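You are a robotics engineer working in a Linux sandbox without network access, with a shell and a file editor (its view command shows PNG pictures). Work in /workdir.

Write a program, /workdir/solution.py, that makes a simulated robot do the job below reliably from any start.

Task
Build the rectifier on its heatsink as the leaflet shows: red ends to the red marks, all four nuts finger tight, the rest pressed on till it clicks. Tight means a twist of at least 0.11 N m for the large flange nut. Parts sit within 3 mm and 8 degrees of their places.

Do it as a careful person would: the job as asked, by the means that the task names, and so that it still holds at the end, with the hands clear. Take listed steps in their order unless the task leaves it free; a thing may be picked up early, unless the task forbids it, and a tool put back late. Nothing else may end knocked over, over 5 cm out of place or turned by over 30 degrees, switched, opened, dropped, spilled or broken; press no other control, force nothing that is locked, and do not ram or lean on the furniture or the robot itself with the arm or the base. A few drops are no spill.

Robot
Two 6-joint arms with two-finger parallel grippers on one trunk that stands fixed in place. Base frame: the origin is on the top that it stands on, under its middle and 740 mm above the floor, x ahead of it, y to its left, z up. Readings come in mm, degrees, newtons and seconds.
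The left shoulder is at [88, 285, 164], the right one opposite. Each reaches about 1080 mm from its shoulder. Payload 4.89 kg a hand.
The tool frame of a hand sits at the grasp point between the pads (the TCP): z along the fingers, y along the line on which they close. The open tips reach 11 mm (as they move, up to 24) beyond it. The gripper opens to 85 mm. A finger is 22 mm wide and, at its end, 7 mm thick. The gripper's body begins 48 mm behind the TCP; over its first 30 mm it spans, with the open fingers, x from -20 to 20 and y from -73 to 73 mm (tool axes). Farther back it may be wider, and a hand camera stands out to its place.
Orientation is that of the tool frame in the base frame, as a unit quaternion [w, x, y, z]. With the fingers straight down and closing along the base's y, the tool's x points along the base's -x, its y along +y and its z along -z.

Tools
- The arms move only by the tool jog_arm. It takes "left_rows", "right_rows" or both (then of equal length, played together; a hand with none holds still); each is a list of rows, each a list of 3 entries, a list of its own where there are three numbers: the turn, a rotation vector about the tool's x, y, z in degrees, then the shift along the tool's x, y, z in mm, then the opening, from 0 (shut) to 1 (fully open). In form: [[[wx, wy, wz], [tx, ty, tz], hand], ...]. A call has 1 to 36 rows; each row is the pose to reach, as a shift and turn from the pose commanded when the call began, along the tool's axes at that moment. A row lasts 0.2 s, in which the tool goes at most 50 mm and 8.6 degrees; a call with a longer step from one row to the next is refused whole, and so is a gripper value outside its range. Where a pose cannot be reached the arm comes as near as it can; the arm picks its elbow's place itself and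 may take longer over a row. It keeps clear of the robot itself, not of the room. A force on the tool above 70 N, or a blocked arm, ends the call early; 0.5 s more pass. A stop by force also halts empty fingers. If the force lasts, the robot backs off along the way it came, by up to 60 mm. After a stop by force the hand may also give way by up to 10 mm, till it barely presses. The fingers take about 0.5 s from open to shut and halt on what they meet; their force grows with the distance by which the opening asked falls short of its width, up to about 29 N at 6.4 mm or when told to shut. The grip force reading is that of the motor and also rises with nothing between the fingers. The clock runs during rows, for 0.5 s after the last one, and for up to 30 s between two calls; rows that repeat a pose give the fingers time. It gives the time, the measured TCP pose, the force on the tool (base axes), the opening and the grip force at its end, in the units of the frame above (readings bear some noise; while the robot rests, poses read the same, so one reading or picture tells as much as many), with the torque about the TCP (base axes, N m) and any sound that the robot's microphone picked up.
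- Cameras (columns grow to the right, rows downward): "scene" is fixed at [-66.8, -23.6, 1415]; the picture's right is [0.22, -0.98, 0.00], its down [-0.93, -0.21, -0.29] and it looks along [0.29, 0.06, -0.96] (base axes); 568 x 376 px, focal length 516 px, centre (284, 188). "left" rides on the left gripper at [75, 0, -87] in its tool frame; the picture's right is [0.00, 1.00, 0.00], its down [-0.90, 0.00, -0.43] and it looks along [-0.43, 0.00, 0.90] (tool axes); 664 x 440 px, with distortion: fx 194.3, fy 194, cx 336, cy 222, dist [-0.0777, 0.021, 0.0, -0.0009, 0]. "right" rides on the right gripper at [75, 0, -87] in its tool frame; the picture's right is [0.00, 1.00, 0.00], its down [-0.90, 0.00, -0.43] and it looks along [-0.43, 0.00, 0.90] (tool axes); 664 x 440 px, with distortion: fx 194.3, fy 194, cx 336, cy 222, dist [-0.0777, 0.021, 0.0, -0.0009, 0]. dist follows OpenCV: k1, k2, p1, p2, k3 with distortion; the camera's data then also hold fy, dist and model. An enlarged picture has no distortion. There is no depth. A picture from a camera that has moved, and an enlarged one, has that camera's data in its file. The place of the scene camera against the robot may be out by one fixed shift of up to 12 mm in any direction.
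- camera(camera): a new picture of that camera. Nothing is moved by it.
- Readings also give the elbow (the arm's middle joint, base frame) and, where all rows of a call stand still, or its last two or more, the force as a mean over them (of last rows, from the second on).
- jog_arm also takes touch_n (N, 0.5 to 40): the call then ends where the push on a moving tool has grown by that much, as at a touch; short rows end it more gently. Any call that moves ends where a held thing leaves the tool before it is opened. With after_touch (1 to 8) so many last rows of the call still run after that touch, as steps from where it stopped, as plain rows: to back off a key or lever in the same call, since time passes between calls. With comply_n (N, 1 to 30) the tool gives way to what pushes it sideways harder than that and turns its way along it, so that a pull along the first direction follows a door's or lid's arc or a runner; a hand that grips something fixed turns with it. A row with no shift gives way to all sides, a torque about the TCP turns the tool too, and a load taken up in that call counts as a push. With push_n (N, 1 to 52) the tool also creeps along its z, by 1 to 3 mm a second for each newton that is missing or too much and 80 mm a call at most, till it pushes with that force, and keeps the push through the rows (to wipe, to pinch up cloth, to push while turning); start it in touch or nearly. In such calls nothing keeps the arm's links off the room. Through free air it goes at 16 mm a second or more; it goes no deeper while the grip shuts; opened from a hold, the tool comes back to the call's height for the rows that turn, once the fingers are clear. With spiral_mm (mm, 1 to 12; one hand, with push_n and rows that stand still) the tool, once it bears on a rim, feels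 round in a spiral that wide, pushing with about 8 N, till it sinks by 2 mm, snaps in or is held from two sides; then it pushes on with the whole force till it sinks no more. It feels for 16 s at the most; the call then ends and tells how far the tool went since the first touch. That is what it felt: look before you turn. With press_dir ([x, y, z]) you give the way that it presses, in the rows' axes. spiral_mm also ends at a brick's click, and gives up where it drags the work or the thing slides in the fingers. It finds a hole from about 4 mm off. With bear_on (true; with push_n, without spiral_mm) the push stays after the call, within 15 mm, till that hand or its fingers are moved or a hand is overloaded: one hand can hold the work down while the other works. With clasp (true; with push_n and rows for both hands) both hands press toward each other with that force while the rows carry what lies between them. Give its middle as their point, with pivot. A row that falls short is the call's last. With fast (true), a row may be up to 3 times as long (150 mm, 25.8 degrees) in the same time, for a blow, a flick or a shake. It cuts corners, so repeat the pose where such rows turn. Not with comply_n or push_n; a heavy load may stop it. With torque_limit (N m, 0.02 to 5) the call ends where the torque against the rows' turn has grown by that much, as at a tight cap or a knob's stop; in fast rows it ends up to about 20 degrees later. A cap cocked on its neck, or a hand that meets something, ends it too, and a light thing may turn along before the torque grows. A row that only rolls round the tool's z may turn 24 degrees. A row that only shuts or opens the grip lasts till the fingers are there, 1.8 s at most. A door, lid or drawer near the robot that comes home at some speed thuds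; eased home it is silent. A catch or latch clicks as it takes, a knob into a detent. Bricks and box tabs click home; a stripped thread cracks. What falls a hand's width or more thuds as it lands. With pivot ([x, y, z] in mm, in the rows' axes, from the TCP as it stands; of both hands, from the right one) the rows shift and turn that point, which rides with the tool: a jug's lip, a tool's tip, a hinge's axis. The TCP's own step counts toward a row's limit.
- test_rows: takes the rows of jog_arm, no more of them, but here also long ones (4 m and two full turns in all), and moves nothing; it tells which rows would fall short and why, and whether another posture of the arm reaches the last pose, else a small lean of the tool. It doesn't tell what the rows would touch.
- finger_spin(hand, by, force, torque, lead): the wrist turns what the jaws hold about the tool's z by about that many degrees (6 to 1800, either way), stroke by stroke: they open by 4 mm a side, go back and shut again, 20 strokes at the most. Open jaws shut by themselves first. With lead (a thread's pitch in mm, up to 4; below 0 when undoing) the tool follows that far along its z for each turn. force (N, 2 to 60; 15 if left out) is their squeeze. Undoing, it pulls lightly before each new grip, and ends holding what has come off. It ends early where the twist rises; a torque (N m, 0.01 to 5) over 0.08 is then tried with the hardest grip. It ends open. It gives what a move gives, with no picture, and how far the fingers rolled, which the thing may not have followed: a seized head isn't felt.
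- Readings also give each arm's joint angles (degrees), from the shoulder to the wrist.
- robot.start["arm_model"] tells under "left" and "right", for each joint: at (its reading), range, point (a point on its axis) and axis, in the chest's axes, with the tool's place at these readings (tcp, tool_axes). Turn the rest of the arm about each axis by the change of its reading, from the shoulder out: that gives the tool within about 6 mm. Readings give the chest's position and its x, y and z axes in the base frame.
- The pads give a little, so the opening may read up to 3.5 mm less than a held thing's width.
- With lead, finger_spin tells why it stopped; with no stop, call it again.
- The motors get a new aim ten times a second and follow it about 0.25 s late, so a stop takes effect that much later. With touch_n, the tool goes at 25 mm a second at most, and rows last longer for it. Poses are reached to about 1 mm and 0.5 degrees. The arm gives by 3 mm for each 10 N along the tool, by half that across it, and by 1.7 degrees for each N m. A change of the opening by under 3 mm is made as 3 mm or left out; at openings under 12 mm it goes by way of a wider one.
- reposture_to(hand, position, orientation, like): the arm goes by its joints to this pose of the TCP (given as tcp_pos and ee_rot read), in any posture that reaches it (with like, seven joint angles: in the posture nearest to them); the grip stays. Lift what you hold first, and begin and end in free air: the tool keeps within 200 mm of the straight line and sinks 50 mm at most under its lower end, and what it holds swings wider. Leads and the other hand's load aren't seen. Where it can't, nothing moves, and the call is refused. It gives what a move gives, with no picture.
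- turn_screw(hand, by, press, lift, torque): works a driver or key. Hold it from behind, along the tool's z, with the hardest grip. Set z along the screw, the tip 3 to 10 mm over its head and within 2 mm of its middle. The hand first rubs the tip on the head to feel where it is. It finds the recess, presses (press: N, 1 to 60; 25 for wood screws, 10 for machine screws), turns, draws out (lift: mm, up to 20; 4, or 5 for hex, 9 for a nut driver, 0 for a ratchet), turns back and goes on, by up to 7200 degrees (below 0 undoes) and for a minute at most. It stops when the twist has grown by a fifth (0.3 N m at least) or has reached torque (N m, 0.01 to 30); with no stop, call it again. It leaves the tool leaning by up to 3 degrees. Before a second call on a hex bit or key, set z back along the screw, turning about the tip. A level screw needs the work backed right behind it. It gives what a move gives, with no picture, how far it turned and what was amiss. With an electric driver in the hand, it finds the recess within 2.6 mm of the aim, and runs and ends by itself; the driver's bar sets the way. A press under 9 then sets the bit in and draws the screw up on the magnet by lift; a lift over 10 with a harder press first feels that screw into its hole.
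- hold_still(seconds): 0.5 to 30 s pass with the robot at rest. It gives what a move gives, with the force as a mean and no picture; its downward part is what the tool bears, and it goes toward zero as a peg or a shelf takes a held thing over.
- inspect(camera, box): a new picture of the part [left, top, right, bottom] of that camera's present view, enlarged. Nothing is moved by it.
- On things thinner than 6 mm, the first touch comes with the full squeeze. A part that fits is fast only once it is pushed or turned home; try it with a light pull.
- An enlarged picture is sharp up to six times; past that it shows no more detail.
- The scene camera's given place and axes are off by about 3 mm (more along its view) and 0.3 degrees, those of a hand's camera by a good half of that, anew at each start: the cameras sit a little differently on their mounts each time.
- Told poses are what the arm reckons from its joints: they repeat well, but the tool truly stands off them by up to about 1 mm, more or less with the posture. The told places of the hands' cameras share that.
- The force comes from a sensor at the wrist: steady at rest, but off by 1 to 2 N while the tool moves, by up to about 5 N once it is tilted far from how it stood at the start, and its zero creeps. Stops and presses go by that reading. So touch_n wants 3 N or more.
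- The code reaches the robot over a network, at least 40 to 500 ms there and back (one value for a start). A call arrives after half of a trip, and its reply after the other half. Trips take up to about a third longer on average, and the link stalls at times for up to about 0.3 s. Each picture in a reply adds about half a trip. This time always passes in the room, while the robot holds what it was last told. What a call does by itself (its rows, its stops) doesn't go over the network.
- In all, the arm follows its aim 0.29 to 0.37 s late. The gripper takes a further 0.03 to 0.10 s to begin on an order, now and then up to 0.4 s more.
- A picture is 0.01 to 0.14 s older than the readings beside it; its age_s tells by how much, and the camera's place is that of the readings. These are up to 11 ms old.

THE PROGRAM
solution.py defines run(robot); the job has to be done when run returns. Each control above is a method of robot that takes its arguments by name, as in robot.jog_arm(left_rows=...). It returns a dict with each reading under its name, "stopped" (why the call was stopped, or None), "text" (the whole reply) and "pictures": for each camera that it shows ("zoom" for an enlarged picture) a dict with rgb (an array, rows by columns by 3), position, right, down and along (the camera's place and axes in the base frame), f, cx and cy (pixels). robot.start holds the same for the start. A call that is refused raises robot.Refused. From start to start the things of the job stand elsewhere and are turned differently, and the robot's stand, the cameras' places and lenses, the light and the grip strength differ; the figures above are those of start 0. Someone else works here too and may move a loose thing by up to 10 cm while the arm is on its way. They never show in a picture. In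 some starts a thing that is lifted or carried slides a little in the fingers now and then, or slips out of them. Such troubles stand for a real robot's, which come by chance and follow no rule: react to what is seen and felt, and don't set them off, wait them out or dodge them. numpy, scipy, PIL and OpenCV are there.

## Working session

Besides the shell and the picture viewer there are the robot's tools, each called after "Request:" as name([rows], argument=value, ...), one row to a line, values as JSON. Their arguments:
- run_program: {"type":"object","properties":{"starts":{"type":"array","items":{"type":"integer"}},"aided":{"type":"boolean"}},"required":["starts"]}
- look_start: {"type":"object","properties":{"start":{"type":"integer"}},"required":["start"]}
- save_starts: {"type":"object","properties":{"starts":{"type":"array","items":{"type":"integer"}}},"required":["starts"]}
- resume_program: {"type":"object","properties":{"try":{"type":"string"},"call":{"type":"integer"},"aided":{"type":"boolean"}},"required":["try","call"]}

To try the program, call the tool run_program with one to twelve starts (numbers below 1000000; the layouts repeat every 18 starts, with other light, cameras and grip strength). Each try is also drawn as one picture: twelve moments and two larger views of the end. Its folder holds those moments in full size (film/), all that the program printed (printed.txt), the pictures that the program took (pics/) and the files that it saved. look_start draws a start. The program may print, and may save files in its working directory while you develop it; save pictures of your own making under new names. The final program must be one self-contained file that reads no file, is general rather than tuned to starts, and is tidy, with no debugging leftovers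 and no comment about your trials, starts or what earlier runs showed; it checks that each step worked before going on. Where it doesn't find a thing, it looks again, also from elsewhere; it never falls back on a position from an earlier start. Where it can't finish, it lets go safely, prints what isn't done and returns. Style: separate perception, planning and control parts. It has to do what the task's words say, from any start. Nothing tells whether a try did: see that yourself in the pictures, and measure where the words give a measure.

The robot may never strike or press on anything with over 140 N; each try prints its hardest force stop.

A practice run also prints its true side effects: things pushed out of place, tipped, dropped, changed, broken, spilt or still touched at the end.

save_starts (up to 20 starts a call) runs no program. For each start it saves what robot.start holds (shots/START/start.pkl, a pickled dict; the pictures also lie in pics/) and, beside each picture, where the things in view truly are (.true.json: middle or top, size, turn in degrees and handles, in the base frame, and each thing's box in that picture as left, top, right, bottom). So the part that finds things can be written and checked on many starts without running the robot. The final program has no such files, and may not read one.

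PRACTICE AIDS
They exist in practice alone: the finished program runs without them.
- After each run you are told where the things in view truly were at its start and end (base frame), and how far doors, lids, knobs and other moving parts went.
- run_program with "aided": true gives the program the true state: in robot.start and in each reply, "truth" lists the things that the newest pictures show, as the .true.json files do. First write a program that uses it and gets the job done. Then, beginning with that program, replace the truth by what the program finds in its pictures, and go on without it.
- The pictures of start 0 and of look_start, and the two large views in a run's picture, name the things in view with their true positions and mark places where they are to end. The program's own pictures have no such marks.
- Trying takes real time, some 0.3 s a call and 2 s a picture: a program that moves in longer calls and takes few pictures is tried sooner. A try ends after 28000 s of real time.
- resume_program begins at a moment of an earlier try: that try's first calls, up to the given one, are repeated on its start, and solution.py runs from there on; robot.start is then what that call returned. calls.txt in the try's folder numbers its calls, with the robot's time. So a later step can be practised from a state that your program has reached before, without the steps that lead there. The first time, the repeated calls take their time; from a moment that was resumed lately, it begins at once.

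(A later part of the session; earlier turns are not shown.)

```bash
cd /workdir; cat src/27_search.py src/28_bench.py src/30_kinematics.py
```

```text
def edge_field(rgb):
    """For each pixel the direction of its edge, as a vector at twice the angle, up to 1 long."""
    dx, dy = (cv2.Sobel(rgb, -1, k, 1 - k) / 4 for k in (1, 0))
    field = np.dstack([(dy * dy - dx * dx).sum(2), -2 * (dx * dy).sum(2)])
    size = np.linalg.norm(field, axis=2)
    strength = ramp(np.sqrt(size) / (rgb.mean(2) + 40), 0.03, 0.2)
    return field * (strength / (size + 1e-6))[..., None]


def drawn_edges(view, shape, where):
    """The pixels of a shape's visible edges, and their directions as in an edge field."""
    index = shape.visible(apply(inverse(where), view.eye))
    points = apply(where, shape.points[index])
    pixels = view.project(points)
    x, y = unit(view.project(points + 0.2 * shape.tangents[index] @ where[:3, :3].T) - pixels).T
    return pixels, np.c_[x * x - y * y, 2 * x * y]


def all_ups(kind):
    """Directions in a part's frame, evenly spread, but for those that its symmetry repeats."""
    for slope in np.radians(np.arange(0, 181, 22.5)):
        count = max(1, round((kind.period or 1) / 25 * math.sin(slope)))
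        for angle in np.arange(count) * kind.period / count:
            yield turn(Z * angle) @ (math.sin(slope), 0, math.cos(slope))


class Search:
    """Looks in one picture for a part that may lie in any pose near a spot: leaning on something,
    or on the work. What the work itself shows in the picture does not count for it."""

    def __init__(self, view, spheres, bench, kind, spot, reach):
        self.view, self.bench, self.kind, self.height = view, bench, kind, spot[2]
        self.colours = sorted({solid.colour for solid in kind.shape.solids} - {None})
        shrink = max(1, round(kind.shape.radius ** 0.6 / 3.2))
        growth = view.eye[2] / (view.eye[2] - spot[2])
        middle = view.on_level(view.project(spot), 0.0)[:2]
        half = (reach + kind.shape.radius) * growth + 10
        fine, self.plan = (PlanView([view], middle - half, middle + half, 0.5 * growth * k)
                           for k in (1, shrink))
        finder = Finder(fine, spheres, bench.fixtures())
        new_edges, new_colours = self._unexplained(finder)
        field = edge_field(cv2.GaussianBlur(fine.rgb, (0, 0), 0.5 * shrink)) * new_edges[..., None]
        layers = [*cv2.split(field), *((2 * finder.maps[c] - 1) * new_colours for c in self.colours)]
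        self.layers = [cv2.resize(np.float32(layer), self.plan.rgb.shape[1::-1],
                                  interpolation=cv2.INTER_AREA) for layer in layers]
        self.layers[:2] = [cv2.GaussianBlur(layer, (0, 0), 0.7) for layer in self.layers[:2]]

    def _unexplained(self, finder):
        """Where edges, and where colours, cannot be those of the work or of a known part."""
        bench, plan, work = self.bench, finder.plan, assembly_shape(self.bench.done)
        edges = np.ones(finder.open.shape, np.uint8)
        colours = finder.free | (finder.maps["white"] < 0.5)
        masks, _ = stencils(work, bench.heatsink, plan.project, edges.shape)
        for colour, mask in masks.items():
            colours &= ~grown(mask, 3) | (finder.maps[colour] < 0.3)
        for column, row in drawn_edges(plan, work, bench.heatsink)[0].round().astype(int):
            cv2.circle(edges, (column, row), 3, 0, -1)
        others = np.zeros_like(edges)
        for thing in bench.loose:
            if thing.kind.colour == self.kind.colour and thing.quality > CLEAR_FIND:
                fill(others, plan.project(thing.hull), 1)
        for shape, where in bench.fitted_nuts():
            fill(others, plan.project(apply(where, shape.hull)), 1)
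        new = finder.open & ~grown(others, 1)
        return (edges > 0) & new, colours & new

    def _pattern(self, where, size):
        """The layers as the part would show in them, round its middle."""
        shape, plan = self.kind.shape, self.plan
        corner = plan.project(apply(where, shape.middle)).round() - size
        pixels, directions = drawn_edges(plan, shape, where)
        edges = np.zeros((2 * size + 1, 2 * size + 1, 2), np.float32)
        column, row = np.clip((pixels - corner).round().astype(int), 0, 2 * size).T
        edges[row, column] = directions
        masks, whole = stencils(shape, where, lambda p: plan.project(p) - corner, edges.shape[:2])
        return np.float32([*cv2.split(edges / max(1, edges.any(2).sum()) ** 0.7),
                           *(0.15 * masks[colour] / whole.sum() ** 0.7 for colour in self.colours)])

    def _size(self, point):
        return math.ceil(1.1 * self.kind.shape.radius * self.plan.scale(point)) + 2

    def support(self, where):
        """How much of the edges and colours the part explains at a pose, and how well the worst
        of its colours agrees (-1 to 1), which tells one link from the other."""
        middle = apply(where, self.kind.shape.middle)
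        patterns, centre = self._pattern(where, self._size(middle)), tuple(self.plan.project(middle).round())
        gains = np.array([(cv2.getRectSubPix(layer, pattern.shape, centre) * pattern).sum()
                          for layer, pattern in zip(self.layers, patterns)])
        return gains.sum(), (gains[2:] / (patterns[2:].sum((1, 2)) + 0.01)).min()

    def _matches(self):
        """For every orientation the greatest gain, and the pixel that gives it."""
        shape, below = self.kind.shape, np.r_[self.plan.eye[:2], self.height]
        size = self._size(below)
        for up in all_ups(self.kind):
            rotation = resting(self.kind, up, 0, below)[:3, :3]
            upright = self._pattern(pose(below - rotation @ shape.middle, rotation), size)
            for yaw in self.kind.yaws(up, 500):
                spin = cv2.getRotationMatrix2D((size, size), yaw, 1)
                patterns = [cv2.warpAffine(pattern, spin, pattern.shape) for pattern in upright]
                c, s = math.cos(math.radians(2 * yaw)), math.sin(math.radians(2 * yaw))
                patterns[:2] = c * patterns[0] + s * patterns[1], c * patterns[1] - s * patterns[0]
                gains = sum(cv2.matchTemplate(layer, pattern, cv2.TM_CCORR)
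                            for layer, pattern in zip(self.layers, patterns))
                _, gain, _, corner = cv2.minMaxLoc(gains)
                yield gain, np.add(corner, size), turn(Z * yaw) @ rotation

    def guesses(self, count=10):
        """The poses that explain most, no two of them alike."""
        apart, chosen = 0.5 * self._size(self.height * Z), []
        for _, pixel, rotation in sorted(self._matches(), key=lambda match: -match[0]):
            near = [other for spot, other in chosen if np.linalg.norm(spot - pixel) < apart]
            if len(near) < 0.7 * count and all(np.linalg.norm(turn_vector(rotation @ other.T)) > 20
                                               for other in near):
                chosen.append((pixel, rotation))
            if len(chosen) == count:
                break
        return [self._lowered(pixel, rotation) for pixel, rotation in chosen]

    def _lowered(self, pixel, rotation):
        """The pose of the part on a line of sight at which it meets the bench or the work."""
        shape, sight = self.kind.shape, unit(self.plan.ray(pixel))
        rotation = turn(np.degrees(np.cross(-Z, sight))) @ rotation
        for height in np.arange(130 + shape.radius / 2, 0, -2.0):
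            where = pose(self.plan.on_level(pixel, height) - rotation @ shape.middle, rotation)
            if self.bench.overlap(shape, where) > 1.5:
                break
        return where


def fit_stray(views, shape, start, covers):
    """The fit of a shape in any pose: to the first picture, along its line of sight to where the
    second bears it out best, and then to both."""
    free = spread((5, 5, 5), (12, 12, 12))
    reaches = reaches_for(views[0], start[:3, 3], shape.radius ** 0.5)
    where = fit_pose(views[:1], shape, start, free, reaches, covers).pose
    sight = unit(apply(where, shape.middle) - views[0].eye)
    where = max((shifted(where, sight * depth) for depth in np.arange(-21, 22, 3.0)),
                key=lambda there: EdgeMatch(views[1], shape, there, 3).weights(3).sum())
    return fit_pose(views, shape, where, free, FINE_REACHES[1:], covers)


def find_stray(searches):
    """The part that two searches from different places agree on, or None."""
    bench, kind, best, most = searches[0].bench, searches[0].kind, None, 0.8
    views, work = [search.view for search in searches], bench.cover()
    for search, order in zip(searches, (views, views[::-1])):
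        for guess in search.guesses():
            fit = fit_stray(order, kind.shape, guess, lambda view: hand_cover(view) + work)
            if fit.share > 0.55 and bench.overlap(kind.shape, fit.pose) < 5:
                gain, colours = np.mean([other.support(fit.pose) for other in searches], 0)
                if fit.share * gain > most and (colours > -0.4 or not kind.unsteady):
                    best, most = Thing(kind, fit.pose, 0.95, stray=True), fit.share * gain
    return best


class Bench:
    """What is known of the work place: the heatsink, the leaflet, the loose things, how many
    steps are done, and how often each cell of the bench has been looked at."""

    def __init__(self, heatsink):
        self.origin = self.heatsink = heatsink
        self.leaflet_finder, self.leaflet = LeafletFinder(heatsink), None
        self.loose, self.refuted, self.lost, self.done = [], [], {}, 0
        self.mishaps, self.stirred = [], False
        x, y = np.meshgrid(np.arange(-600, 521, 20.0), np.arange(-360, 401, 20.0))
        outside = (np.abs(x) > 112) | (np.abs(y) > 82)
        self.cells = apply(heatsink, np.c_[x[outside], y[outside], np.full(outside.sum(), -HEATSINK_TOP)])
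        self.odds = np.where((np.abs(x + 10) < 450) & (y > -300) & (y < 240), 1.0, 0.05)[outside]
        self.looks = np.zeros(len(self.cells))

    @property
    def outline(self):
        """The part of the bench that belongs to this job."""
        return apply(self.origin, np.c_[oblong(1260, 790, -115, 25), np.full(4, -HEATSINK_TOP)])

    def place(self, step):
        return self.heatsink @ step.place

    def fitted(self):
        return [(step.kind.shape, self.place(step)) for step in STEPS[:self.done]]

    def fitted_nuts(self):
        return [(shape, where) for shape, where in self.fitted() if shape is NUT.shape]

    def cover(self):
        """The work as something that hides what lies behind it, but not what lies on it."""
        return [(assembly_shape(self.done), shifted(self.heatsink, -Z * 3))]

    def overlap(self, shape, where):
        """How deep a shape at a pose would reach into the bench or what stays on it."""
        return -min(apply(where, shape.hull)[:, 2].min(),
                    *(shape_gap(shape, where, other, there, 1.0) for other, there in self.fixtures()))

    def fixtures(self):
        """The things that stay where they are, as (shape, pose)."""
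        leaflet = [] if self.leaflet is None else [(LEAFLET, self.leaflet)]
        return [(HEATSINK_BODY, self.heatsink), *self.fitted(), *leaflet]

    def left(self, kind):
        """How many things of a kind are still loose."""
        return kind.count - sum(step.kind is kind for step in STEPS[:self.done])

    def known(self, kind):
        """The likeliest finds of a kind, no more than there can be."""
        things = sorted((thing for thing in self.loose if thing.kind is kind), key=lambda t: -t.quality)
        return things[:self.left(kind)]

    def obstacles(self, but=None):
        return self.fixtures() + [(kind.shape, thing.pose) for kind in KINDS
                                  for thing in self.known(kind) if thing is not but]

    def add(self, thing):
        """Takes in a find, unless a better one stands in the same spot."""
        thing.quality -= 0.1 * sum(kind is thing.kind and np.linalg.norm(spot - thing.middle) < 15
                                   for kind, spot in self.refuted)
        rivals = [other for other in self.loose if np.linalg.norm((other.middle - thing.middle)[:2])
                  < (0.4 * thing.kind.shape.radius + 8 if other.kind.colour == thing.kind.colour else 9)
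                  and (other.kind is LINK_REST) == (thing.kind is LINK_REST)]
        if all(thing.quality > other.quality - 0.03 for other in rivals):
            self.loose = [other for other in self.loose if other not in rivals] + [thing]

    def remove(self, thing):
        """A thing has left its spot, so what it hid has not been seen."""
        self.loose = [other for other in self.loose if other is not thing]
        under = apply(inverse(thing.pose), self.cells) - thing.kind.shape.middle
        self.looks[(np.abs(under) < (thing.kind.shape.high - thing.kind.shape.low) / 2 + 12).all(1)] = 0

    def suspect(self, spot, radius):
        """Something may have turned up near a spot."""
        near = np.linalg.norm(self.cells[:, :2] - spot[:2], axis=1) < radius
        self.looks[near], self.stirred = -1, True

    def refute(self, thing):
        """A thing is not as it was seen: it may lie nearby, and a like find counts for less."""
        self.remove(thing)
        self.refuted.append((thing.kind, thing.middle))
        self.suspect(thing.middle, 130)

    def lose(self, kind, spot):
        """A part has got away near a spot, and may lie any way up."""
        self.lost[kind] = spot * (1, 1, 0)
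        self.suspect(spot, 150)

    def mishaps_near(self, side, tool):
        """How often an arm has already failed at about this pose."""
        return sum(side == other and max(np.divide(gap(tool, there), (12, 12))) < 1
                   for other, there in self.mishaps)

    def wanted(self):
        """How much is to be gained from a look at each cell."""
        return self.odds * 0.12 ** self.looks


# ======================================================================================
# Planning: the arms' postures, clearances and paths
# ======================================================================================

FINGERS_DOWN = np.diag([-1.0, 1.0, -1.0])
UPPER_ARM, FOREARM, SIDE_STEP, WRIST_STEP, TOOL_LENGTH = 425.0, 392.0, 134.0, 100.0, 242.0


def pointing_down(yaw, lean=0.0):
    """Tool orientation turned by yaw about the vertical and leaned about its closing line."""
    return turn(Z * yaw) @ FINGERS_DOWN @ turn(Y * lean)


def beads(start, end, radius, count):
    return np.c_[np.linspace(start, end, count), np.full(count, radius)]


def sphere_gap(a, b, margins=0.0):
    """The least gap between two sets of spheres, less a margin for each of the first."""
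    return (cdist(a[:, :3], b[:, :3]) - (a[:, 3] + margins)[:, None] - b[:, 3]).min()


MAST = np.vstack([beads((0, 0, 0), (0, 0, 70), 52, 3), beads((-85, 0, 100), (48, 0, 100), 32, 7),
                  beads((0, 0, 100), (-240, 0, 1100), 24, 36)])
HAND_BEADS = np.array([(80, 0, -100, 30), (0, 0, -142, 42), (-8, 0, -105, 48), (0, 0, -65, 30),
                       (0, 45, -75, 28), (0, -45, -75, 28), (0, 38, -38, 25), (0, -38, -38, 25)], float)
FINGER_BEADS = np.array([(0, 20, 3, 22), (0, -20, 3, 22)], float)


class Linkage:
    """One arm. A posture is (swing, reach, height, pitch, bend, roll): the first joint, the place
    of the first wrist joint in the arm's plane, and the three angles of the wrist."""

    def __init__(self, model, chest):
        self.base = np.array(model["point"][0], float) + chest
        self.mirror = np.array([1.0, math.copysign(1, model["axis"][0][2]), 1.0])
        self.limits = np.array([model["range"][k] for k in (0, 1, 3, 4, 5, 6)], float)

    def posture(self, tool):
        """The posture that puts the tool at a pose, or None."""
        along, across = tool[:3, 2] * self.mirror, tool[:3, 0] * self.mirror
        wrist = (tool[:3, 3] - self.base) * self.mirror - TOOL_LENGTH * along
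        radius = math.hypot(wrist[0], wrist[1])
        if radius < SIDE_STEP + 10:
            return None
        swing = heading(wrist) - math.degrees(math.asin(SIDE_STEP / radius))
        ahead, side = self._plane(swing)
        bend = -math.asin(np.clip(along @ side, -1, 1))
        hang = along + side * math.sin(bend)
        pitch = math.atan2(-hang @ ahead, -hang[2])
        link = math.cos(pitch) * ahead - math.sin(pitch) * Z
        first = wrist - WRIST_STEP * link
        roll = math.atan2(-np.cross(link, across) @ along, -link @ across)
        return np.array([wrap(swing), first @ ahead, first[2], *np.degrees([pitch, bend, roll])])

    @staticmethod
    def _plane(swing):
        c, s = math.cos(math.radians(swing)), math.sin(math.radians(swing))
        return np.array([c, s, 0]), np.array([-s, c, 0])

    def joints(self, posture):
        """The six joint angles of a posture, or None beyond the arm's span."""
        swing, reach, height, pitch, bend, roll = posture
        cosine = (reach ** 2 + height ** 2 - UPPER_ARM ** 2 - FOREARM ** 2) / (2 * UPPER_ARM * FOREARM)
        if abs(cosine) > 1:
            return None
        elbow = math.acos(cosine)
        lift = math.atan2(reach, height) - math.atan2(FOREARM * math.sin(elbow), UPPER_ARM + FOREARM * cosine)
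        lift, elbow = math.degrees(lift), math.degrees(elbow)
        return np.array([swing, lift, elbow, lift + elbow - pitch, 90 + bend, roll])

    def allows(self, posture):
        joints = None if posture is None else self.joints(posture)
        margin = np.array([2, 2, 1, 2, 2, 2])
        return (joints is not None and joints[2] > 14 and abs(posture[4]) < 66
                and np.all(joints > self.limits[:, 0] + margin)
                and np.all(joints < self.limits[:, 1] - margin))

    def _wrist(self, posture):
        ahead, side = self._plane(posture[0])
        pitch, bend, roll = np.radians(posture[3:])
        link = math.cos(pitch) * ahead - math.sin(pitch) * Z
        along = -(math.sin(pitch) * ahead + math.cos(pitch) * Z) * math.cos(bend) - side * math.sin(bend)
        across = -link * math.cos(roll) - np.cross(along, link) * math.sin(roll)
        return ahead, side, link, along, across, posture[1] * ahead + posture[2] * Z

    def tool(self, posture):
        _, side, link, along, across, first = self._wrist(posture)
        point = first + SIDE_STEP * side + WRIST_STEP * link + TOOL_LENGTH * along
        along, across = along * self.mirror, across * self.mirror
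        return pose(self.base + point * self.mirror, np.array([across, np.cross(along, across), along]).T)

    def spheres(self, posture):
        """The arm as spheres: (base and upper arm, elbow and forearm, wrist, hand)."""
        ahead, side, link, along, _, first = self._wrist(posture)
        lift = math.radians(self.joints(posture)[1])
        elbow = UPPER_ARM * (math.sin(lift) * ahead + math.cos(lift) * Z)
        second, third = first + SIDE_STEP * side, first + SIDE_STEP * side + WRIST_STEP * link
        groups = [np.vstack([beads(-self.base[2] * Z, -67 * Z, 74, 3), beads(-24 * Z, 20 * Z, 58, 2),
                             beads(40 * side, 158 * side, 61, 4),
                             beads(138 * side, elbow + 138 * side, 53, 11)]),
                  np.vstack([beads(elbow + 20 * side, elbow + 150 * side, 58, 4),
                             beads(elbow + 7 * side, first + 7 * side, 41, 12)]),
                  np.vstack([beads(first - 6 * side, second, 42, 5), beads(second - 20 * link, third, 42, 5),
                             beads(third - 20 * along, third + 70 * along, 42, 4)])]
        for group in groups:
            group[:, :3] = self.base + group[:, :3] * self.mirror
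        return (*groups, np.c_[apply(self.tool(posture), HAND_BEADS[:, :3]), HAND_BEADS[:, 3]])
```

```bash
cd /workdir; cat src/32_space.py src/34_moves.py
```

```text
TRAVEL_MARGIN = 18.0
LINK_MARGIN, CAMERA_MARGIN, LOAD_MARGIN = 27.0, 7.0, -10.0
CLUTTER_TOP = 50.0
PARKING = [np.array([swing, 150, 760, 0, 0, 0], float) for swing in (75, 120, 20, -30)]


class Room:
    """What the arms keep clear of: walls (outward normal, offset) and boxes (pose, low, high).
    The `works` are boxes that the hands go near only when they have something to do there."""

    def __init__(self, walls, boxes, works):
        self.normals = np.array([normal for normal, _ in walls], float)
        self.offsets = np.array([offset for _, offset in walls], float)
        self.boxes, self.works = [self._box(*box) for box in boxes], [self._box(*box) for box in works]

    @staticmethod
    def _box(frame, low, high):
        return inverse(frame), np.add(low, high) / 2, np.subtract(high, low) / 2

    @staticmethod
    def _box_gap(box, spheres):
        back, middle, half = box
        beyond = np.abs(apply(back, spheres[:, :3]) - middle) - half
        return (np.linalg.norm(np.maximum(beyond, 0), axis=1) + np.minimum(beyond.max(1), 0)
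                - spheres[:, 3]).min()

    def clearance(self, spheres):
        walls = (self.offsets - spheres[:, :3] @ self.normals.T - spheres[:, 3:]).min()
        return min(walls, *(self._box_gap(box, spheres) for box in self.boxes))

    def headroom(self, spheres):
        """The gap to the work and to whatever may lie on the bench."""
        return min((spheres[:, 2] - spheres[:, 3]).min() - CLUTTER_TOP,
                   *(self._box_gap(box, spheres) for box in self.works))


def unknown_room():
    """The space that is free wherever the heatsink may stand."""
    return Room([(X, 540), (Y, 650), (-Y, 650)], [(np.eye(4), (-600, 200, -700), (-185, 900, 310))],
                [(np.eye(4), (380, -900, 0), (900, 900, 270))])


def known_room(bench):
    """The walls, a cabinet, the neighbour's things and the leaflet, as they stand to the heatsink."""
    x, y = bench.origin[:2, 3]
    leaflet, half = bench.leaflet, LEAFLET_WIDTH / 2 + 6
    if leaflet is None:
        leaflet, half = bench.origin @ pose((0, 165, -HEATSINK_TOP)), half + 80
    top = max([HEATSINK.high[2]] + [step.place[2, 3] + step.kind.shape.high[2] for step in STEPS[:bench.done]])
    return Room([(X, x + 430), (Y, y + 760)],
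                [(pose((x, y, 0)), (-900, 280, -700), (-505, 800, 230)),
                 (pose((x, y, 0)), (100, -1200, 0), (430, -560, 270)),
                 (leaflet @ pose(rotation=turn(X * -30)), (-half, 0, 0), (half, 120, 310))],
                [(bench.heatsink, (-106, -75, -HEATSINK_TOP), (106, 75, top)),
                 *((thing.pose, thing.kind.shape.low, thing.kind.shape.high)
                   for thing in bench.loose if thing.stray)])


def load_spheres(shape, held):
    """Spheres that enclose a shape held at a pose in the tool's frame."""
    size = shape.high - shape.low
    longest, count = size.argmax(), math.ceil(size.max() / 18)
    centres = np.tile(shape.middle, (count, 1))
    centres[:, longest] = shape.low[longest] + size[longest] * (np.arange(count) + 0.5) / count
    size[longest] /= count
    return np.c_[apply(held, centres), np.full(count, np.linalg.norm(size) / 2)]


class Space:
    """The free space of one arm, given the room, the other arm's spheres and what it carries
    (spheres in the tool's frame)."""

    def __init__(self, linkage, room, other, load=None):
        self.linkage, self.room, self.other = linkage, room, other
        load = np.zeros((0, 4)) if load is None else load
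        self.carried = np.vstack([HAND_BEADS, FINGER_BEADS, load])
        self.margins = np.repeat([CAMERA_MARGIN, LINK_MARGIN, LOAD_MARGIN],
                                 [1, len(self.carried) - len(load) - 1, len(load)])

    def _hand(self, tool):
        return np.c_[apply(tool, self.carried[:, :3]), self.carried[:, 3]]

    def gaps(self, posture, travelling=True):
        """The gaps of a posture to the room, the mast, the arms' links and the things below.
        At work, the hand and its load may come near the room and these things."""
        if not self.linkage.allows(posture):
            return np.full(5, -np.inf)
        upper, fore, wrist, _ = self.linkage.spheres(posture)
        hand = self._hand(self.linkage.tool(posture))
        outer = np.vstack([upper[5:], fore, wrist])
        shy = np.vstack([outer, hand]) if travelling else outer
        own = min(sphere_gap(wrist, upper) - LINK_MARGIN, sphere_gap(hand, upper, self.margins),
                  sphere_gap(hand, fore) + 10)
        return np.array([self.room.clearance(shy), sphere_gap(np.vstack([outer, hand]), MAST), own,
                         min(sphere_gap(outer, self.other) - LINK_MARGIN,
                             sphere_gap(hand, self.other, self.margins)),
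                         self.room.headroom(shy)])

    def clearance(self, posture, travelling=True):
        return self.gaps(posture, travelling).min()

    def hover(self, tool, way, least):
        """The pose from which the tool goes in: back along a way till it is free to travel."""
        for distance in np.arange(least, 240, 6.0):
            raised = shifted(tool, way * distance)
            there = self._hand(raised)
            if min(self.room.headroom(there), self.room.clearance(there)) > 4:
                break
        return raised

    def steps(self, start, goal, length=42.0, angle=7.5):
        """Postures from start to goal, close enough together to be rows."""
        shares = np.linspace(0, 1, 9)[:, None]
        tools = [self.linkage.tool(p) for p in start + shares * (goal - start)]
        longest = np.max([gap(a, b) for a, b in zip(tools, tools[1:])], 0) * 8
        count = max(1, math.ceil(max(longest[0] / length, longest[1] / angle,
                                     abs(goal[0] - start[0]) / 9)))
        return start + np.arange(1, count + 1)[:, None] / count * (goal - start)

    def path(self, start, goal):
        """Postures that lead from start to goal with room to spare, or None."""
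        needed = np.minimum(TRAVEL_MARGIN, np.minimum(self.gaps(start), self.gaps(goal)) - 2)
        if not np.isfinite(needed).all():
            return None
        for vias in self._detours(start, goal):
            if all((self.gaps(via) >= needed).all() for via in vias):
                corners = [start, *vias, goal]
                postures = np.vstack([self.steps(a, b) for a, b in zip(corners, corners[1:])])
                order = np.argsort(np.arange(len(postures)) % 4, kind="stable")
                if all((self.gaps(p) >= needed).all() for p in postures[order]):
                    return postures
        return None

    @staticmethod
    def _detours(start, goal):
        def raised(posture, height):
            return np.r_[posture[:2], max(posture[2], height), posture[3:]]

        yield []
        top = max(start[2], goal[2])
        for rise in (0, 40, 90, 160):
            yield [raised(start, top + rise), raised(goal, top + rise)]
        chance = np.random.default_rng(0)
        for attempt in range(400):
            ends = [start, goal] if attempt % 2 else [start + chance.random() * (goal - start)]
            scatter = np.array([12, 90, 70, 10, 10, 0]) * (0.5 + attempt % 160 / 80)
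            vias = [end + scatter * chance.normal(size=6) + [0, 0, 40, 0, 0, 0] for end in ends]
            if attempt % 4 == 1:
                vias[0][5], vias[1][5] = start[5], goal[5]
                vias.insert(1, np.r_[vias[0][:5], goal[5]] if attempt % 8 == 1
                            else np.r_[vias[1][:5], start[5]])
            yield vias


GREATEST_LEAN = 52.0
LEAST_ROOM, LEAST_GAP = 6.0, 2.0
SPIN_ROLLS = (0, 50, 100, 150)


class Hold:
    """A way to hold a part: the tool's pose in the part's frame."""

    def __init__(self, kind, grip, tool, cost=0.0):
        self.kind, self.grip, self.tool, self.cost = kind, grip, tool, cost
        self.load = load_spheres(kind.shape, inverse(tool))
        self.tips = apply(tool, [(x, y * (grip.width / 2 + 12), tip_reach(grip.width) - back)
                                 for x, back in PAD_CORNERS for y in (-1, 1)])

    def clears_level(self, where):
        """Whether the finger tips stay above the level that the part rests on."""
        return apply(where, self.tips)[:, 2].min() > apply(where, self.kind.shape.hull)[:, 2].min() + 1.8


PAD_CORNERS = ((-11, 3.4), (-8.4, 0), (8.4, 0), (11, 3.4))


def grip_rotation(grip, sign, slant):
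    """The tool's orientation in a part's frame, slanted about the closing line."""
    closing = sign * grip.axis
    return np.array([np.cross(grip.up, closing), closing, -grip.up]).T @ turn(Y * slant)


@functools.lru_cache(maxsize=None)
def holds(kind, grip, sign, slant):
    """The holds of one orientation in which the pads cover enough and nothing else touches."""
    rotation, found = grip_rotation(grip, sign, slant), []
    across, _, along = ((grip.patch - grip.middle) @ rotation).T
    hand = hand_shape(math.ceil(grip.width + 1))
    for shift in (0, -4, 4, -8, 8):
        for depth in along.max() + 0.05 - np.arange(0, 16, 1.5):
            cover = np.mean((np.abs(across - shift) < 10.5) & (along < depth))
            tool = pose(grip.middle + rotation @ (shift, 0, depth - tip_reach(grip.width)), rotation)
            if cover > 0.28 and shape_gap(hand, tool, kind.shape, np.eye(4), 1.0) > 0:
                found.append(Hold(kind, grip, tool, 3 * (1 - cover) + abs(shift) / 8))
    return sorted(found, key=lambda hold: hold.cost)


def settled(kind, up):
    """The direction that points up once a part, let go on the bench, has tipped over to rest."""
    planes = ConvexHull(kind.shape.hull - kind.shape.centroid).equations
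    for _ in range(12):
        up = -planes[np.argmax(planes[:, :3] @ up / planes[:, 3]), :3]
    return up


def nearest_lie(kind, where):
    """The direction that points up when a part is laid down with the least turn from a pose."""
    up = where[2, :3]
    if up[2] > 0.7:
        return Z
    lies = [turn(Z * yaw) @ lie for lie in kind.ups for yaw in range(0, 360, kind.period or 10)]
    return max(lies, key=lambda lie: lie @ up)


def release_up(kind, lie, up):
    """The direction, from a lie toward another direction, from which a part still tips safely
    into that lie. To let it go like that spares the hand a steep lean."""
    axis, tilt = unit(np.cross(lie, up)), 0
    while tilt < 70 and abs(settled(kind, turn(axis * (tilt + 5)) @ lie)[2] - lie[2]) < 0.3:
        tilt += 5
    return turn(axis * max(0.0, tilt - max(10, tilt / 4))) @ lie


class Move:
    """One arm takes a thing in a hold and brings it to a goal, while the other is parked."""

    def __init__(self, side, parking, hold, opening, goal, cost, final):
        self.side, self.parking, self.hold, self.opening = side, parking, hold, opening
        self.goal, self.cost, self.final = goal, cost, final


class Planner:
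    """Chooses arms, holds and spots. `active` is the side that is out, `posture` its posture."""

    def __init__(self, bench, linkages, active, posture):
        self.bench, self.linkages, self.active, self.posture = bench, linkages, active, posture
        self.room = known_room(bench)
        self.parked = {(side, k): np.vstack(linkages[other_side(side)].spheres(parking))
                       for side in linkages for k, parking in enumerate(PARKING)}

    def direct(self, thing, step):
        """The move that takes a thing straight to its place, or None."""
        return self._best_move(thing, self._places(step), step)

    def righting(self, thing):
        """A move that leaves a tumbled thing upright, or else on its side, or None."""
        kind, up = thing.kind, thing.pose[2, :3]
        for lie in sorted(kind.ups, key=lambda lie: -lie[2]):
            if lie[2] > up[2] + 0.5 and angle_between(lie, up) < 125:
                move = self._best_move(thing, self._spots(thing, release_up(kind, lie, up)))
                if move:
                    return move
        return None

    def relay(self, thing, step):
        """A move that rights a thing, or sets it down where it can be righted or taken to its place."""
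        lie = nearest_lie(thing.kind, thing.pose)
        follow = functools.partial(self.direct, step=step) if lie is Z else self.righting
        return self.righting(thing) or self._best_move(thing, self._spots(thing, lie), follow=follow)

    def clear_away(self, thing):
        """A neighbour of a thing that can't be taken, and a move that takes it out of the way."""
        neighbours = [(shape_gap(thing.kind.shape, thing.pose, kind.shape, other.pose, 60), other)
                      for kind in KINDS if kind.grips for other in self.bench.known(kind) if other is not thing]
        for distance, other in sorted(neighbours, key=lambda pair: pair[0]):
            move = distance < 60 and self._best_move(other, self._spots(other, nearest_lie(other.kind, other.pose)))
            if move:
                return other, move
        return None, None

    def unload(self, side, parking, hold, where):
        """The pose on the bench in which to let go of a part that is held at a pose: at rest on a
        free spot if that can be done, else there as it hangs, else straight below."""
        thing, obstacles = Thing(hold.kind, where), self.bench.obstacles()
        for up in (nearest_lie(hold.kind, where), -hold.tool[:3, 2]):
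            for _, goal in sorted(self._spots(thing, up, 0), key=lambda goal: goal[0] + gap(goal[1], where)[1] / 40):
                if self._station(side, parking, hold, goal, obstacles)[0] < math.inf:
                    return goal
        return shifted(where, -Z * thing.hull[:, 2].min())

    def working_pose(self, side, parking, step, height, opening):
        """The best pose with the finger tips at a height over the place of a step."""
        grip, place = Grip(X, opening, (0, 0, 0), 0, 0), self.bench.place(step)
        options = []
        for yaw in range(0, 360, 180 if step.kind is SENSOR else 30):
            tool = pose((0, 0, height + tip_reach(opening)), pointing_down(yaw + 90))
            cost, _ = self._station(side, parking, Hold(step.kind, grip, tool), place, self.bench.obstacles(), (0,))
            roll = self.linkages[side].posture(place @ tool)[5] if cost < math.inf else 0
            options.append((cost, abs(roll), yaw, place @ tool))
        cost, *_, tool = min(options)
        if cost == math.inf:
            raise Setback("there is no room to work on it")
        return tool

    def _places(self, step):
        """The poses that the part may have in its place."""
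        period = 30 if step.kind.round else step.kind.period
        return [(0.0, self.bench.place(step) @ pose(rotation=turn(Z * yaw))) for yaw in range(0, 360, period)]

    def _spots(self, thing, up, least_way=60):
        """Free poses on the bench, each with a cost: best in the middle and not far away."""
        bench, shape, spots = self.bench, thing.kind.shape, []
        cells = bench.cells[(bench.looks > 0) & (bench.odds == 1)]
        way = np.linalg.norm(cells[:, :2] - thing.middle[:2], axis=1)
        costs = np.linalg.norm((cells[:, :2] - (350, 0)) / (60, 150), axis=1) + way / 200
        taken = np.vstack([apply(where, other.points)[::5, :2] for other, where in bench.obstacles(thing)])
        for k in np.argsort(costs):
            if (way[k] >= least_way and all(np.linalg.norm(cells[k] - spot) > 60 for _, spot in spots)
                    and np.linalg.norm(taken - cells[k, :2], axis=1).min() > shape.radius * 0.8 + 30
                    and not self._under_leaflet(cells[k])):
                spots.append((costs[k], cells[k]))
            if len(spots) == 6:
                break
        return [(cost, resting(thing.kind, up, yaw, spot)) for cost, spot in spots for yaw in range(0, 360, 45)]

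    def _under_leaflet(self, point):
        return self.room.clearance(np.r_[point + 30 * Z, 0][None]) < 30

    def _best_move(self, thing, goals, step=None, follow=None):
        """The cheapest move of a thing to one of the goals (cost, pose). With a step, the goals
        are its places. `follow` plans a next move, which has to be possible from the goal."""
        obstacles, best = self.bench.obstacles(thing), None
        take = functools.lru_cache(maxsize=None)(
            lambda side, parking, hold: self._station(side, parking, hold, thing.pose, obstacles))
        follows = functools.lru_cache(maxsize=None)(
            lambda number: self._follows(thing, goals[number][1], follow))
        options = self._options(thing, goals, step)
        for parking in range(len(PARKING)):
            for least, side, orientation, number in options:
                if best and least > best.cost - 0.2 or not best and follows.cache_info().misses > 5:
                    break
                goal = goals[number][1]
                for hold in self._usable(holds(*orientation), thing.pose, goal, step):
                    cost, opening = take(side, parking, hold)
                    cost += least + hold.cost
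                    if cost < (best.cost if best else math.inf):
                        cost += self._station(side, parking, hold, goal, obstacles, (10, 6), step)[0]
                    if cost < (best.cost if best else math.inf) and (not follow or follows(number)):
                        best = Move(side, parking, hold, opening, goal, cost, step is not None)
            if best:
                break
        return best

    @staticmethod
    def _follows(thing, where, follow):
        there, thing.pose = thing.pose, where
        move = follow(thing)
        thing.pose = there
        return move is not None

    @staticmethod
    def _usable(candidates, start, goal, step):
        """The best hold of each sideways shift that keeps the tips off what the part rests on."""
        best = {}
        for hold in candidates:
            shift = round((hold.tool[:3, 3] - hold.grip.middle) @ hold.tool[:3, 0])
            if shift not in best and hold.clears_level(start) and hold.clears_level(goal):
                best[shift] = hold
        return [hold for shift, hold in best.items() if not (shift and step and step.kind.round)]

    def _options(self, thing, goals, step):
        """(least cost, side, orientation of the hold, number of the goal), cheapest first."""
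        kind, options = thing.kind, []
        for (rank, grip), sign in itertools.product(enumerate(kind.grips), (1, -1)):
            for slant in (0,) if step else range(-180, 180, 15):
                rotation = grip_rotation(grip, sign, slant)
                orientation = (kind, grip, sign, slant)
                starts = self._rough_costs(thing.pose, grip, rotation, True)
                for number, (cost, goal) in enumerate(goals if starts else ()):
                    ends = self._rough_costs(goal, grip, rotation, False)
                    options += [(cost + starts[side] + ends[side] + (rank // 6 if kind.round else rank),
                                 side, orientation, number) for side in starts if side in ends]
        return sorted(options, key=lambda option: option[0])

    def _rough_costs(self, where, grip, rotation, first):
        """For the arms that can reach a grip: the cost of leaning, of rolling and of getting there."""
        rotation = where[:3, :3] @ rotation
        if -rotation[2, 2] < math.cos(math.radians(GREATEST_LEAN)) or abs(rotation[2, 1]) > 0.72:
            return {}
        lean = angle_between(rotation[:, 2], -Z)
        tool = pose(apply(where, grip.middle) - 18 * rotation[:, 2], rotation)
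        costs = {}
        for side, linkage in self.linkages.items():
            posture = linkage.posture(tool)
            if linkage.allows(posture):
                costs[side] = lean / 8 + (posture[5] / 130) ** 2
                if first:
                    costs[side] += abs(posture[5] - self.posture[5]) / 150 if side == self.active else 2.0
                    costs[side] += 3 * max(0.0, -rotation[2, 0])
        return costs

    def _station(self, side, parking, hold, where, obstacles, plays=(16, 11, 7), step=None):
        """The cost of taking or leaving a part at a pose (inf where that can't be done), and the
        opening to do it with: the part's width and the greatest play that there is room for."""
        tool, linkage = where @ hold.tool, self.linkages[side]
        empty = Space(linkage, self.room, self.parked[side, parking])
        loaded = Space(linkage, self.room, self.parked[side, parking], hold.load)
        posture = linkage.posture(tool)
        room = empty.clearance(posture, False)
        if room > LEAST_ROOM:
            room = min(room, empty.clearance(linkage.posture(empty.hover(tool, -tool[:3, 2], 60)), False),
                       loaded.clearance(linkage.posture(loaded.hover(tool, Z, 40)), False))
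        mishaps = self.bench.mishaps_near(side, tool)
        if room <= LEAST_ROOM or mishaps > 1:
            return math.inf, None
        cost = 5 * ramp(room, 22, LEAST_ROOM) ** 2 + 5 * mishaps
        if step and step.fastening == "screw":
            sweep = min(empty.clearance(np.r_[posture[:5], roll * linkage.mirror[1]], False) for roll in SPIN_ROLLS)
            cost += 12 * ramp(sweep, 20, -10)
        options = [(math.inf, None)]
        for rank, play in enumerate(plays):
            opening = min(FULL_OPENING, round(hold.grip.width + play))
            hand = hand_shape(opening)
            nearest = min(apply(tool, hand.hull[hand.hull[:, 2] < -10])[:, 2].min() - 4,
                          *(shape_gap(hand, tool, shape, there, 7.0) for shape, there in obstacles))
            if nearest > LEAST_GAP:
                options.append((cost + 0.7 * rank + 4 * ramp(nearest, 6, LEAST_GAP) * (not step), opening))
            if nearest > (LEAST_GAP if step else 6):
                break
        return min(options)


def other_side(side):
    return "left" if side == "right" else "right"
```

```bash
cd /workdir; cat src/36_lookout.py src/40_control.py src/42_crew.py
```

```text
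LOOKOUT_HEIGHT, LOOKOUT_YAWS = 390.0, (0, 90, -90, 180)
TILE = 280.0


def in_sight(view, spheres, covers, points):
    """Which points on the bench show from above in a hand camera's whole picture."""
    lengths = np.linalg.norm(points - view.eye, axis=1)
    seen = view.contains(view.project(points), 12) & (view.eye[2] - points[:, 2] > 0.68 * lengths)
    centres, radii = spheres[:, :3] - view.eye, spheres[:, 3:] + 12
    below = centres[:, 2] < -60
    along = centres[below] @ unit(points[seen] - view.eye).T
    seen[seen] = ((centres[below] ** 2).sum(1)[:, None] - along ** 2 > radii[below] ** 2).all(0)
    for shape, where in covers:
        back = inverse(where)
        seen[seen] = ~shape.hides(apply(back, points[seen]), apply(back, view.eye))
    return seen


def seen_from(planner, lenses, side, tool, points):
    """Which points a hand's camera would see with the tool at a pose: none, if it can't be there.
    `lenses` gives for a side the function that predicts its picture."""
    bench, linkage = planner.bench, planner.linkages[side]
    space, posture = Space(linkage, planner.room, planner.parked[side, 0]), linkage.posture(tool)
    if space.clearance(posture) < TRAVEL_MARGIN:
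        return np.zeros(len(points), bool)
    spheres = np.vstack([MAST, space.other, *linkage.spheres(posture)[:3]])
    covers = [(fingers_shape(round(FULL_OPENING)), tool), (HEATSINK_BODY, bench.heatsink)]
    covers += [] if bench.leaflet is None else [(LEAFLET, bench.leaflet)]
    return in_sight(lenses[side](tool), spheres, covers, points)


def best_lookout(planner, lenses, used):
    """The side and tool pose, not yet used, from which most is seen of what is still wanted."""
    bench, wanted, options = planner.bench, planner.bench.wanted(), []
    chosen = wanted > 0.01 * wanted.max()
    for side, x, y, yaw in itertools.product(lenses, (-150, -40, 70), range(-360, 481, 120), LOOKOUT_YAWS):
        tool = pose((*(bench.heatsink[:2, 3] + (x, y)), LOOKOUT_HEIGHT), pointing_down(yaw))
        if all(max(gap(tool, old)) > 20 for old in used):
            seen = seen_from(planner, lenses, side, tool, bench.cells[chosen])
            worth = (1.0 if side == planner.active else 0.8) * (1 - abs(yaw) / 1200)
            options.append((worth * wanted[chosen][seen].sum(), side, tool))
    return max(options, key=lambda option: option[0])[1:]


def best_stands(planner, lenses, spot, reach, bearing):
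    """The side and two tool poses that look down on a spot from either side, about along a bearing."""
    points, options = spot + np.c_[np.r_[circle(reach), circle(reach / 2)], np.zeros(48)], []
    for side, yaw, swing, rise, aside in itertools.product(lenses, LOOKOUT_YAWS, (0, 60, 120), (0, 80),
                                                           (0, 0.3)):
        height, rotation = 230 + 1.3 * reach + rise, pointing_down(yaw)
        middle = spot + height * (Z + aside * unit((300, 0.1, 0) - spot * (1, 1, 0)))
        way = 0.17 * height * turn(Z * (bearing + swing)) @ X
        tools = [pose(middle + k * way - lenses[side](pose(rotation=rotation)).eye, rotation) for k in (-1, 1)]
        seen = np.prod([seen_from(planner, lenses, side, tool, points).mean() for tool in tools])
        cost = (side != planner.active) + abs(yaw) / 180 + swing / 120 + rise / 80 + aside * 3
        options.append((seen * (1 - 0.05 * cost), side, tools))
    seen, side, tools = max(options, key=lambda option: option[0])
    if not seen:
        raise Setback("there is nowhere to look from")
    return side, tools


def tiles_over(points, weights):
    """The corners of the squares that take in most of the weighted points."""
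    order = np.argsort(-weights)
    chosen = points[order[:np.searchsorted(np.cumsum(weights[order]), 0.95 * weights.sum()) + 1], :2]
    low, high = chosen.min(0) - 40, chosen.max(0) + 40
    counts = np.ceil((high - low) / TILE).astype(int)
    size = (high - low) / counts
    return low, high, [np.c_[oblong(*size, *(low + size * np.add(index, 0.5))), np.zeros(4)]
                       for index in np.ndindex(*counts)]


# ======================================================================================
# Control: moving the arms and taking pictures
# ======================================================================================

POSE_SCATTER = np.diag(np.square([0.4] * 3 + [0.2] * 3))
SHORTFALL = 4.0


class Arm:
    """One arm with its gripper and camera. The rows of a call count from the commanded pose,
    which is not told, so `aim` estimates it from the rows given and the poses measured."""

    def __init__(self, robot, side):
        self.robot, self.side = robot, side
        self.linkage = Linkage(robot.start["arm_model"][side], np.array(robot.start["chest position"]))
        self.read(robot.start)
        self.hand = min(1.0, self.width / FULL_OPENING)
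        self.forget_aim()
        self.lens = View(robot.start["pictures"][side])
        self.lens_on_tool = inverse(self.tool) @ self.lens.told
        self.mount, self.mount_share, self.calibrations = np.eye(4), 0.0, 0
        self.hold = None

    def read(self, reply):
        self.reply = reply
        w, x, y, z = reply[self.side + "_ee_rot"]
        self.tool = pose(reply[self.side + "_tcp_pos"], Rotation.from_quat([x, y, z, w]).as_matrix())
        self.width = max(0.0, reply[self.side + "_grip_width"])
        self.force = np.array(reply[self.side + "_wrist_force"], float)
        return reply

    def call(self, name, **arguments):
        try:
            return getattr(self.robot, name)(**arguments)
        except self.robot.Refused as refusal:
            self.forget_aim()
            raise Setback(f"{name} was refused: {refusal}") from refusal

    @property
    def holding(self):
        """Whether the shut fingers stand as far apart as the part that they should hold is wide."""
        width = self.hold.grip.width if self.hold else math.inf
        return self.hand == 0 and max(width - 4.5, 0.4 * width) < self.width < width + 3.5

    @property
    def load(self):
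        """The pose of the part in the hand."""
        return self.tool @ inverse(self.hold.tool)

    @property
    def calibrated(self):
        return self.mount_share > 0.8 or self.calibrations > 3

    @property
    def posture(self):
        return self.linkage.posture(self.tool)

    def forget_aim(self):
        self.aim, self.doubt = self.tool.copy(), POSE_SCATTER.copy()

    def _learn_aim(self, target):
        carry = np.eye(6)
        carry[:3, 3:] = np.radians(np.cross(np.eye(3), target[:3, 3] - self.aim[:3, 3]).T)
        doubt = carry @ self.doubt @ carry.T + 0.01 * POSE_SCATTER
        miss = np.r_[self.tool[:3, 3] - target[:3, 3], turn_vector(self.tool[:3, :3] @ target[:3, :3].T)]
        if np.linalg.norm(self.force) > 4.0:
            self.aim, self.doubt = target, doubt
        elif miss @ np.linalg.solve(doubt + POSE_SCATTER, miss) > 40:
            self.forget_aim()
        else:
            gain = doubt @ np.linalg.inv(doubt + POSE_SCATTER)
            self.aim, self.doubt = nudged(target, gain @ miss, target[:3, 3]), doubt - gain @ doubt

    def jog(self, poses, **options):
        """One call through the poses. Tells whether it ran to its end."""
        steps = [inverse(self.aim) @ target for target in poses]
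        rows = [[turn_vector(step).tolist(), step[:3, 3].tolist(), self.hand] for step in steps]
        reply = self.read(self.call("jog_arm", **{self.side + "_rows": rows}, **options))
        if reply["stopped"] or "push_n" in options or "comply_n" in options:
            self.forget_aim()
        else:
            self._learn_aim(poses[-1])
        return not reply["stopped"]

    def follow(self, poses, **options):
        """Goes through the poses in as many calls as it takes. Tells whether all ran."""
        poses = list(poses)
        while poses:
            count = 1
            while count < min(36, len(poses)) and gap(self.aim, poses[count])[1] < 150:
                count += 1
            if not self.jog(poses[:count], **options):
                return False
            if count < len(poses) and gap(self.tool, poses[count])[0] > 48:
                return False
            poses = poses[count:]
        return True

    def slide(self, target, step=30.0, **options):
        """Goes straight to a pose."""
        distance, angle = gap(self.aim, target)
        count = max(1, math.ceil(max(distance / step, angle / 7.5)))
        swing = turn_vector(self.aim[:3, :3].T @ target[:3, :3])
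        return self.follow([pose(self.aim[:3, 3] + share * (target[:3, 3] - self.aim[:3, 3]),
                                 self.aim[:3, :3] @ turn(share * swing))
                            for share in np.arange(1, count + 1) / count], **options)

    def move(self, target, step=30.0):
        """Goes straight to a pose through what should be free air."""
        ran = self.slide(target, step)
        if ran and max(gap(self.tool, target)) > SHORTFALL:
            self.forget_aim()
            ran = self.slide(target, step)
        self._check(ran, target)

    def travel(self, poses):
        self._check(self.follow(poses), poses[-1])

    def _check(self, ran, target):
        if self.hold and not self.holding:
            raise Setback("the part has left the fingers")
        if not ran:
            raise Setback(f"the {self.side} arm was stopped: {self.reply['stopped']}", 2)
        if max(gap(self.tool, target)) > SHORTFALL:
            raise Setback(f"the {self.side} arm fell short of its pose", 2)

    def feel(self, target, force=4.0, step=3.0):
        """Goes gently toward a pose. Tells whether it touched something on the way."""
        touched = not self.slide(target, step, touch_n=force)
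        self._check(True, self.tool if touched else target)
        return touched

    def press(self, force, rows=4, **options):
        """Pushes along the fingers where the tool stands. Tells whether something clicked."""
        self.jog([self.aim] * rows, push_n=force, **options)
        return bool(re.search(r"heard:.*(snap|click)", self.reply["text"]))

    def twist(self, angle, pivot, force):
        """Turns the tool clockwise about the vertical through a point, and pushes meanwhile."""
        self.jog([nudged(self.aim, np.r_[0, 0, 0, -Z * part], pivot) for part in np.arange(7.5, angle + 1, 7.5)],
                 push_n=force)

    def spin(self, angle, torque):
        """Turns a nut with the fingers. Gives how far they rolled, and why they stopped early."""
        reply = self.read(self.call("finger_spin", hand=self.side, by=angle, force=15, torque=torque,
                                    lead=PITCH))
        self.forget_aim()
        self.hand = min(1.0, self.width / FULL_OPENING)
        rolled = re.search(r"fingers rolled: (-?[\d.]+)", reply["text"])
        return abs(float(rolled.group(1))) if rolled else 0.0, reply["stopped"]

    def set_opening(self, width):
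        """The opening for the rows to come."""
        self.hand = float(np.clip(width / FULL_OPENING, 0, 1))

    def open_to(self, width):
        self.set_opening(width)
        self.jog([self.aim])

    def calibrate(self):
        """Finds how the camera sits on the hand, from the pads at several openings."""
        hand, views = self.hand, []
        for width in (44, 32, 20):
            self.open_to(width)
            self.read(self.call("hold_still", seconds=0.5))
            views.append(self.look_at(apply(self.tool, pads_shape(self.width).hull)))
        fit = fit_mount(views)
        if fit.share > max(self.mount_share, 0.5):
            self.mount, self.mount_share = fit.pose, fit.share
        self.calibrations += 1
        self.open_to(hand * FULL_OPENING)

    def predicted_view(self, tool):
        """The hand's whole picture as it would be with the tool at a pose."""
        view = copy.copy(self.lens)
        view.told, view.mount = tool @ self.lens_on_tool, self.mount
        return view

    def _view(self, picture):
        view = View(picture, self.mount, opening=self.width)
        view.tool = view.told @ inverse(self.lens_on_tool)
        return view

    def look(self, box=None):
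        """A picture of the whole view, or an enlarged one of a box in it."""
        if box is None:
            return self._view(self.call("camera", camera=self.side)["pictures"][self.side])
        return self._view(self.call("inspect", camera=self.side, box=box)["pictures"]["zoom"])

    def look_at(self, points, margin=8.0):
        """An enlarged picture that just takes in the points, with a margin in mm."""
        whole = self.predicted_view(self.tool)
        pixels, size = whole.project(points), np.array([whole.width, whole.height], float)
        low, high = np.clip(pixels.min(0), 0, size), np.clip(pixels.max(0), 0, size)
        extent = high - low + 2 * margin * whole.scale(np.mean(points, 0))
        half = size / 2 * np.clip((extent / size).max(), 1 / 6, 1)
        middle = np.clip((low + high) / 2, half, size - half)
        return self.look([int(round(v)) for v in (*(middle - half), *(middle + half))])


class Crew:
    """Both arms: one is out at a time, while the other is parked."""

    def __init__(self, robot):
        self.arms = {side: Arm(robot, side) for side in ("left", "right")}
        self.linkages = {side: arm.linkage for side, arm in self.arms.items()}
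        self.lenses = {side: arm.predicted_view for side, arm in self.arms.items()}
        self.arm, self.parking, self.room = self.arms["right"], 0, unknown_room()

    def space(self, arm=None):
        arm = arm or self.arm
        other = self.arms[other_side(arm.side)]
        return Space(arm.linkage, self.room, np.vstack(other.linkage.spheres(other.posture)),
                     arm.hold.load if arm.hold else None)

    def spheres(self):
        """The robot as it stands, but for the hand that is out."""
        return np.vstack([MAST, self.space().other, *self.arm.linkage.spheres(self.arm.posture)[:3]])

    def _reach(self, arm, posture):
        """Takes an arm to a posture. Tells whether there was a way."""
        if posture is not None and np.abs(arm.posture - posture).max() < 2:
            return True
        path = None if posture is None else self.space(arm).path(arm.linkage.posture(arm.aim), posture)
        if path is not None:
            arm.travel([arm.linkage.tool(step) for step in path])
        return path is not None

    def go(self, tool):
        """Takes the arm that is out to a pose in free air."""
        if not self._reach(self.arm, self.arm.linkage.posture(tool)):
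            raise Setback(f"the {self.arm.side} arm has no free way", 2)
        if not self.arm.calibrated and not self.arm.hold:
            self.arm.calibrate()

    def go_before(self, tool):
        """Brings the empty hand to where it goes in along its fingers."""
        self.go(self.space().hover(tool, -tool[:3, 2], 60))

    def go_over(self, tool):
        """Brings the loaded hand to where it goes straight down."""
        self.go(self.space().hover(tool, Z, 40))

    def back_out(self, least=0):
        """Takes the hand out of the work: straight up with a load, else back along its fingers."""
        arm = self.arm
        goal = self.space().hover(arm.aim, Z if arm.hold else -arm.aim[:3, 2], least)
        if gap(goal, arm.aim)[0] > 1:
            arm.move(goal)

    def use(self, side, parking=0):
        """Parks the other arm, so that this one can go out."""
        arm, other = self.arms[side], self.arms[other_side(side)]
        if not (self._reach(other, PARKING[parking])
                or self._reach(arm, PARKING[0]) and self._reach(other, PARKING[parking])):
            raise Setback(f"the {other.side} arm has no way to park", 1)
        self.arm, self.parking = arm, parking

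    def raise_hands(self):
        for arm in self.arms.values():
            if arm.tool[2, 3] < LOOKOUT_HEIGHT:
                arm.slide(shifted(arm.aim, Z * (LOOKOUT_HEIGHT - arm.tool[2, 3])), 40)

    def park(self):
        self._reach(self.arm, PARKING[0])
```

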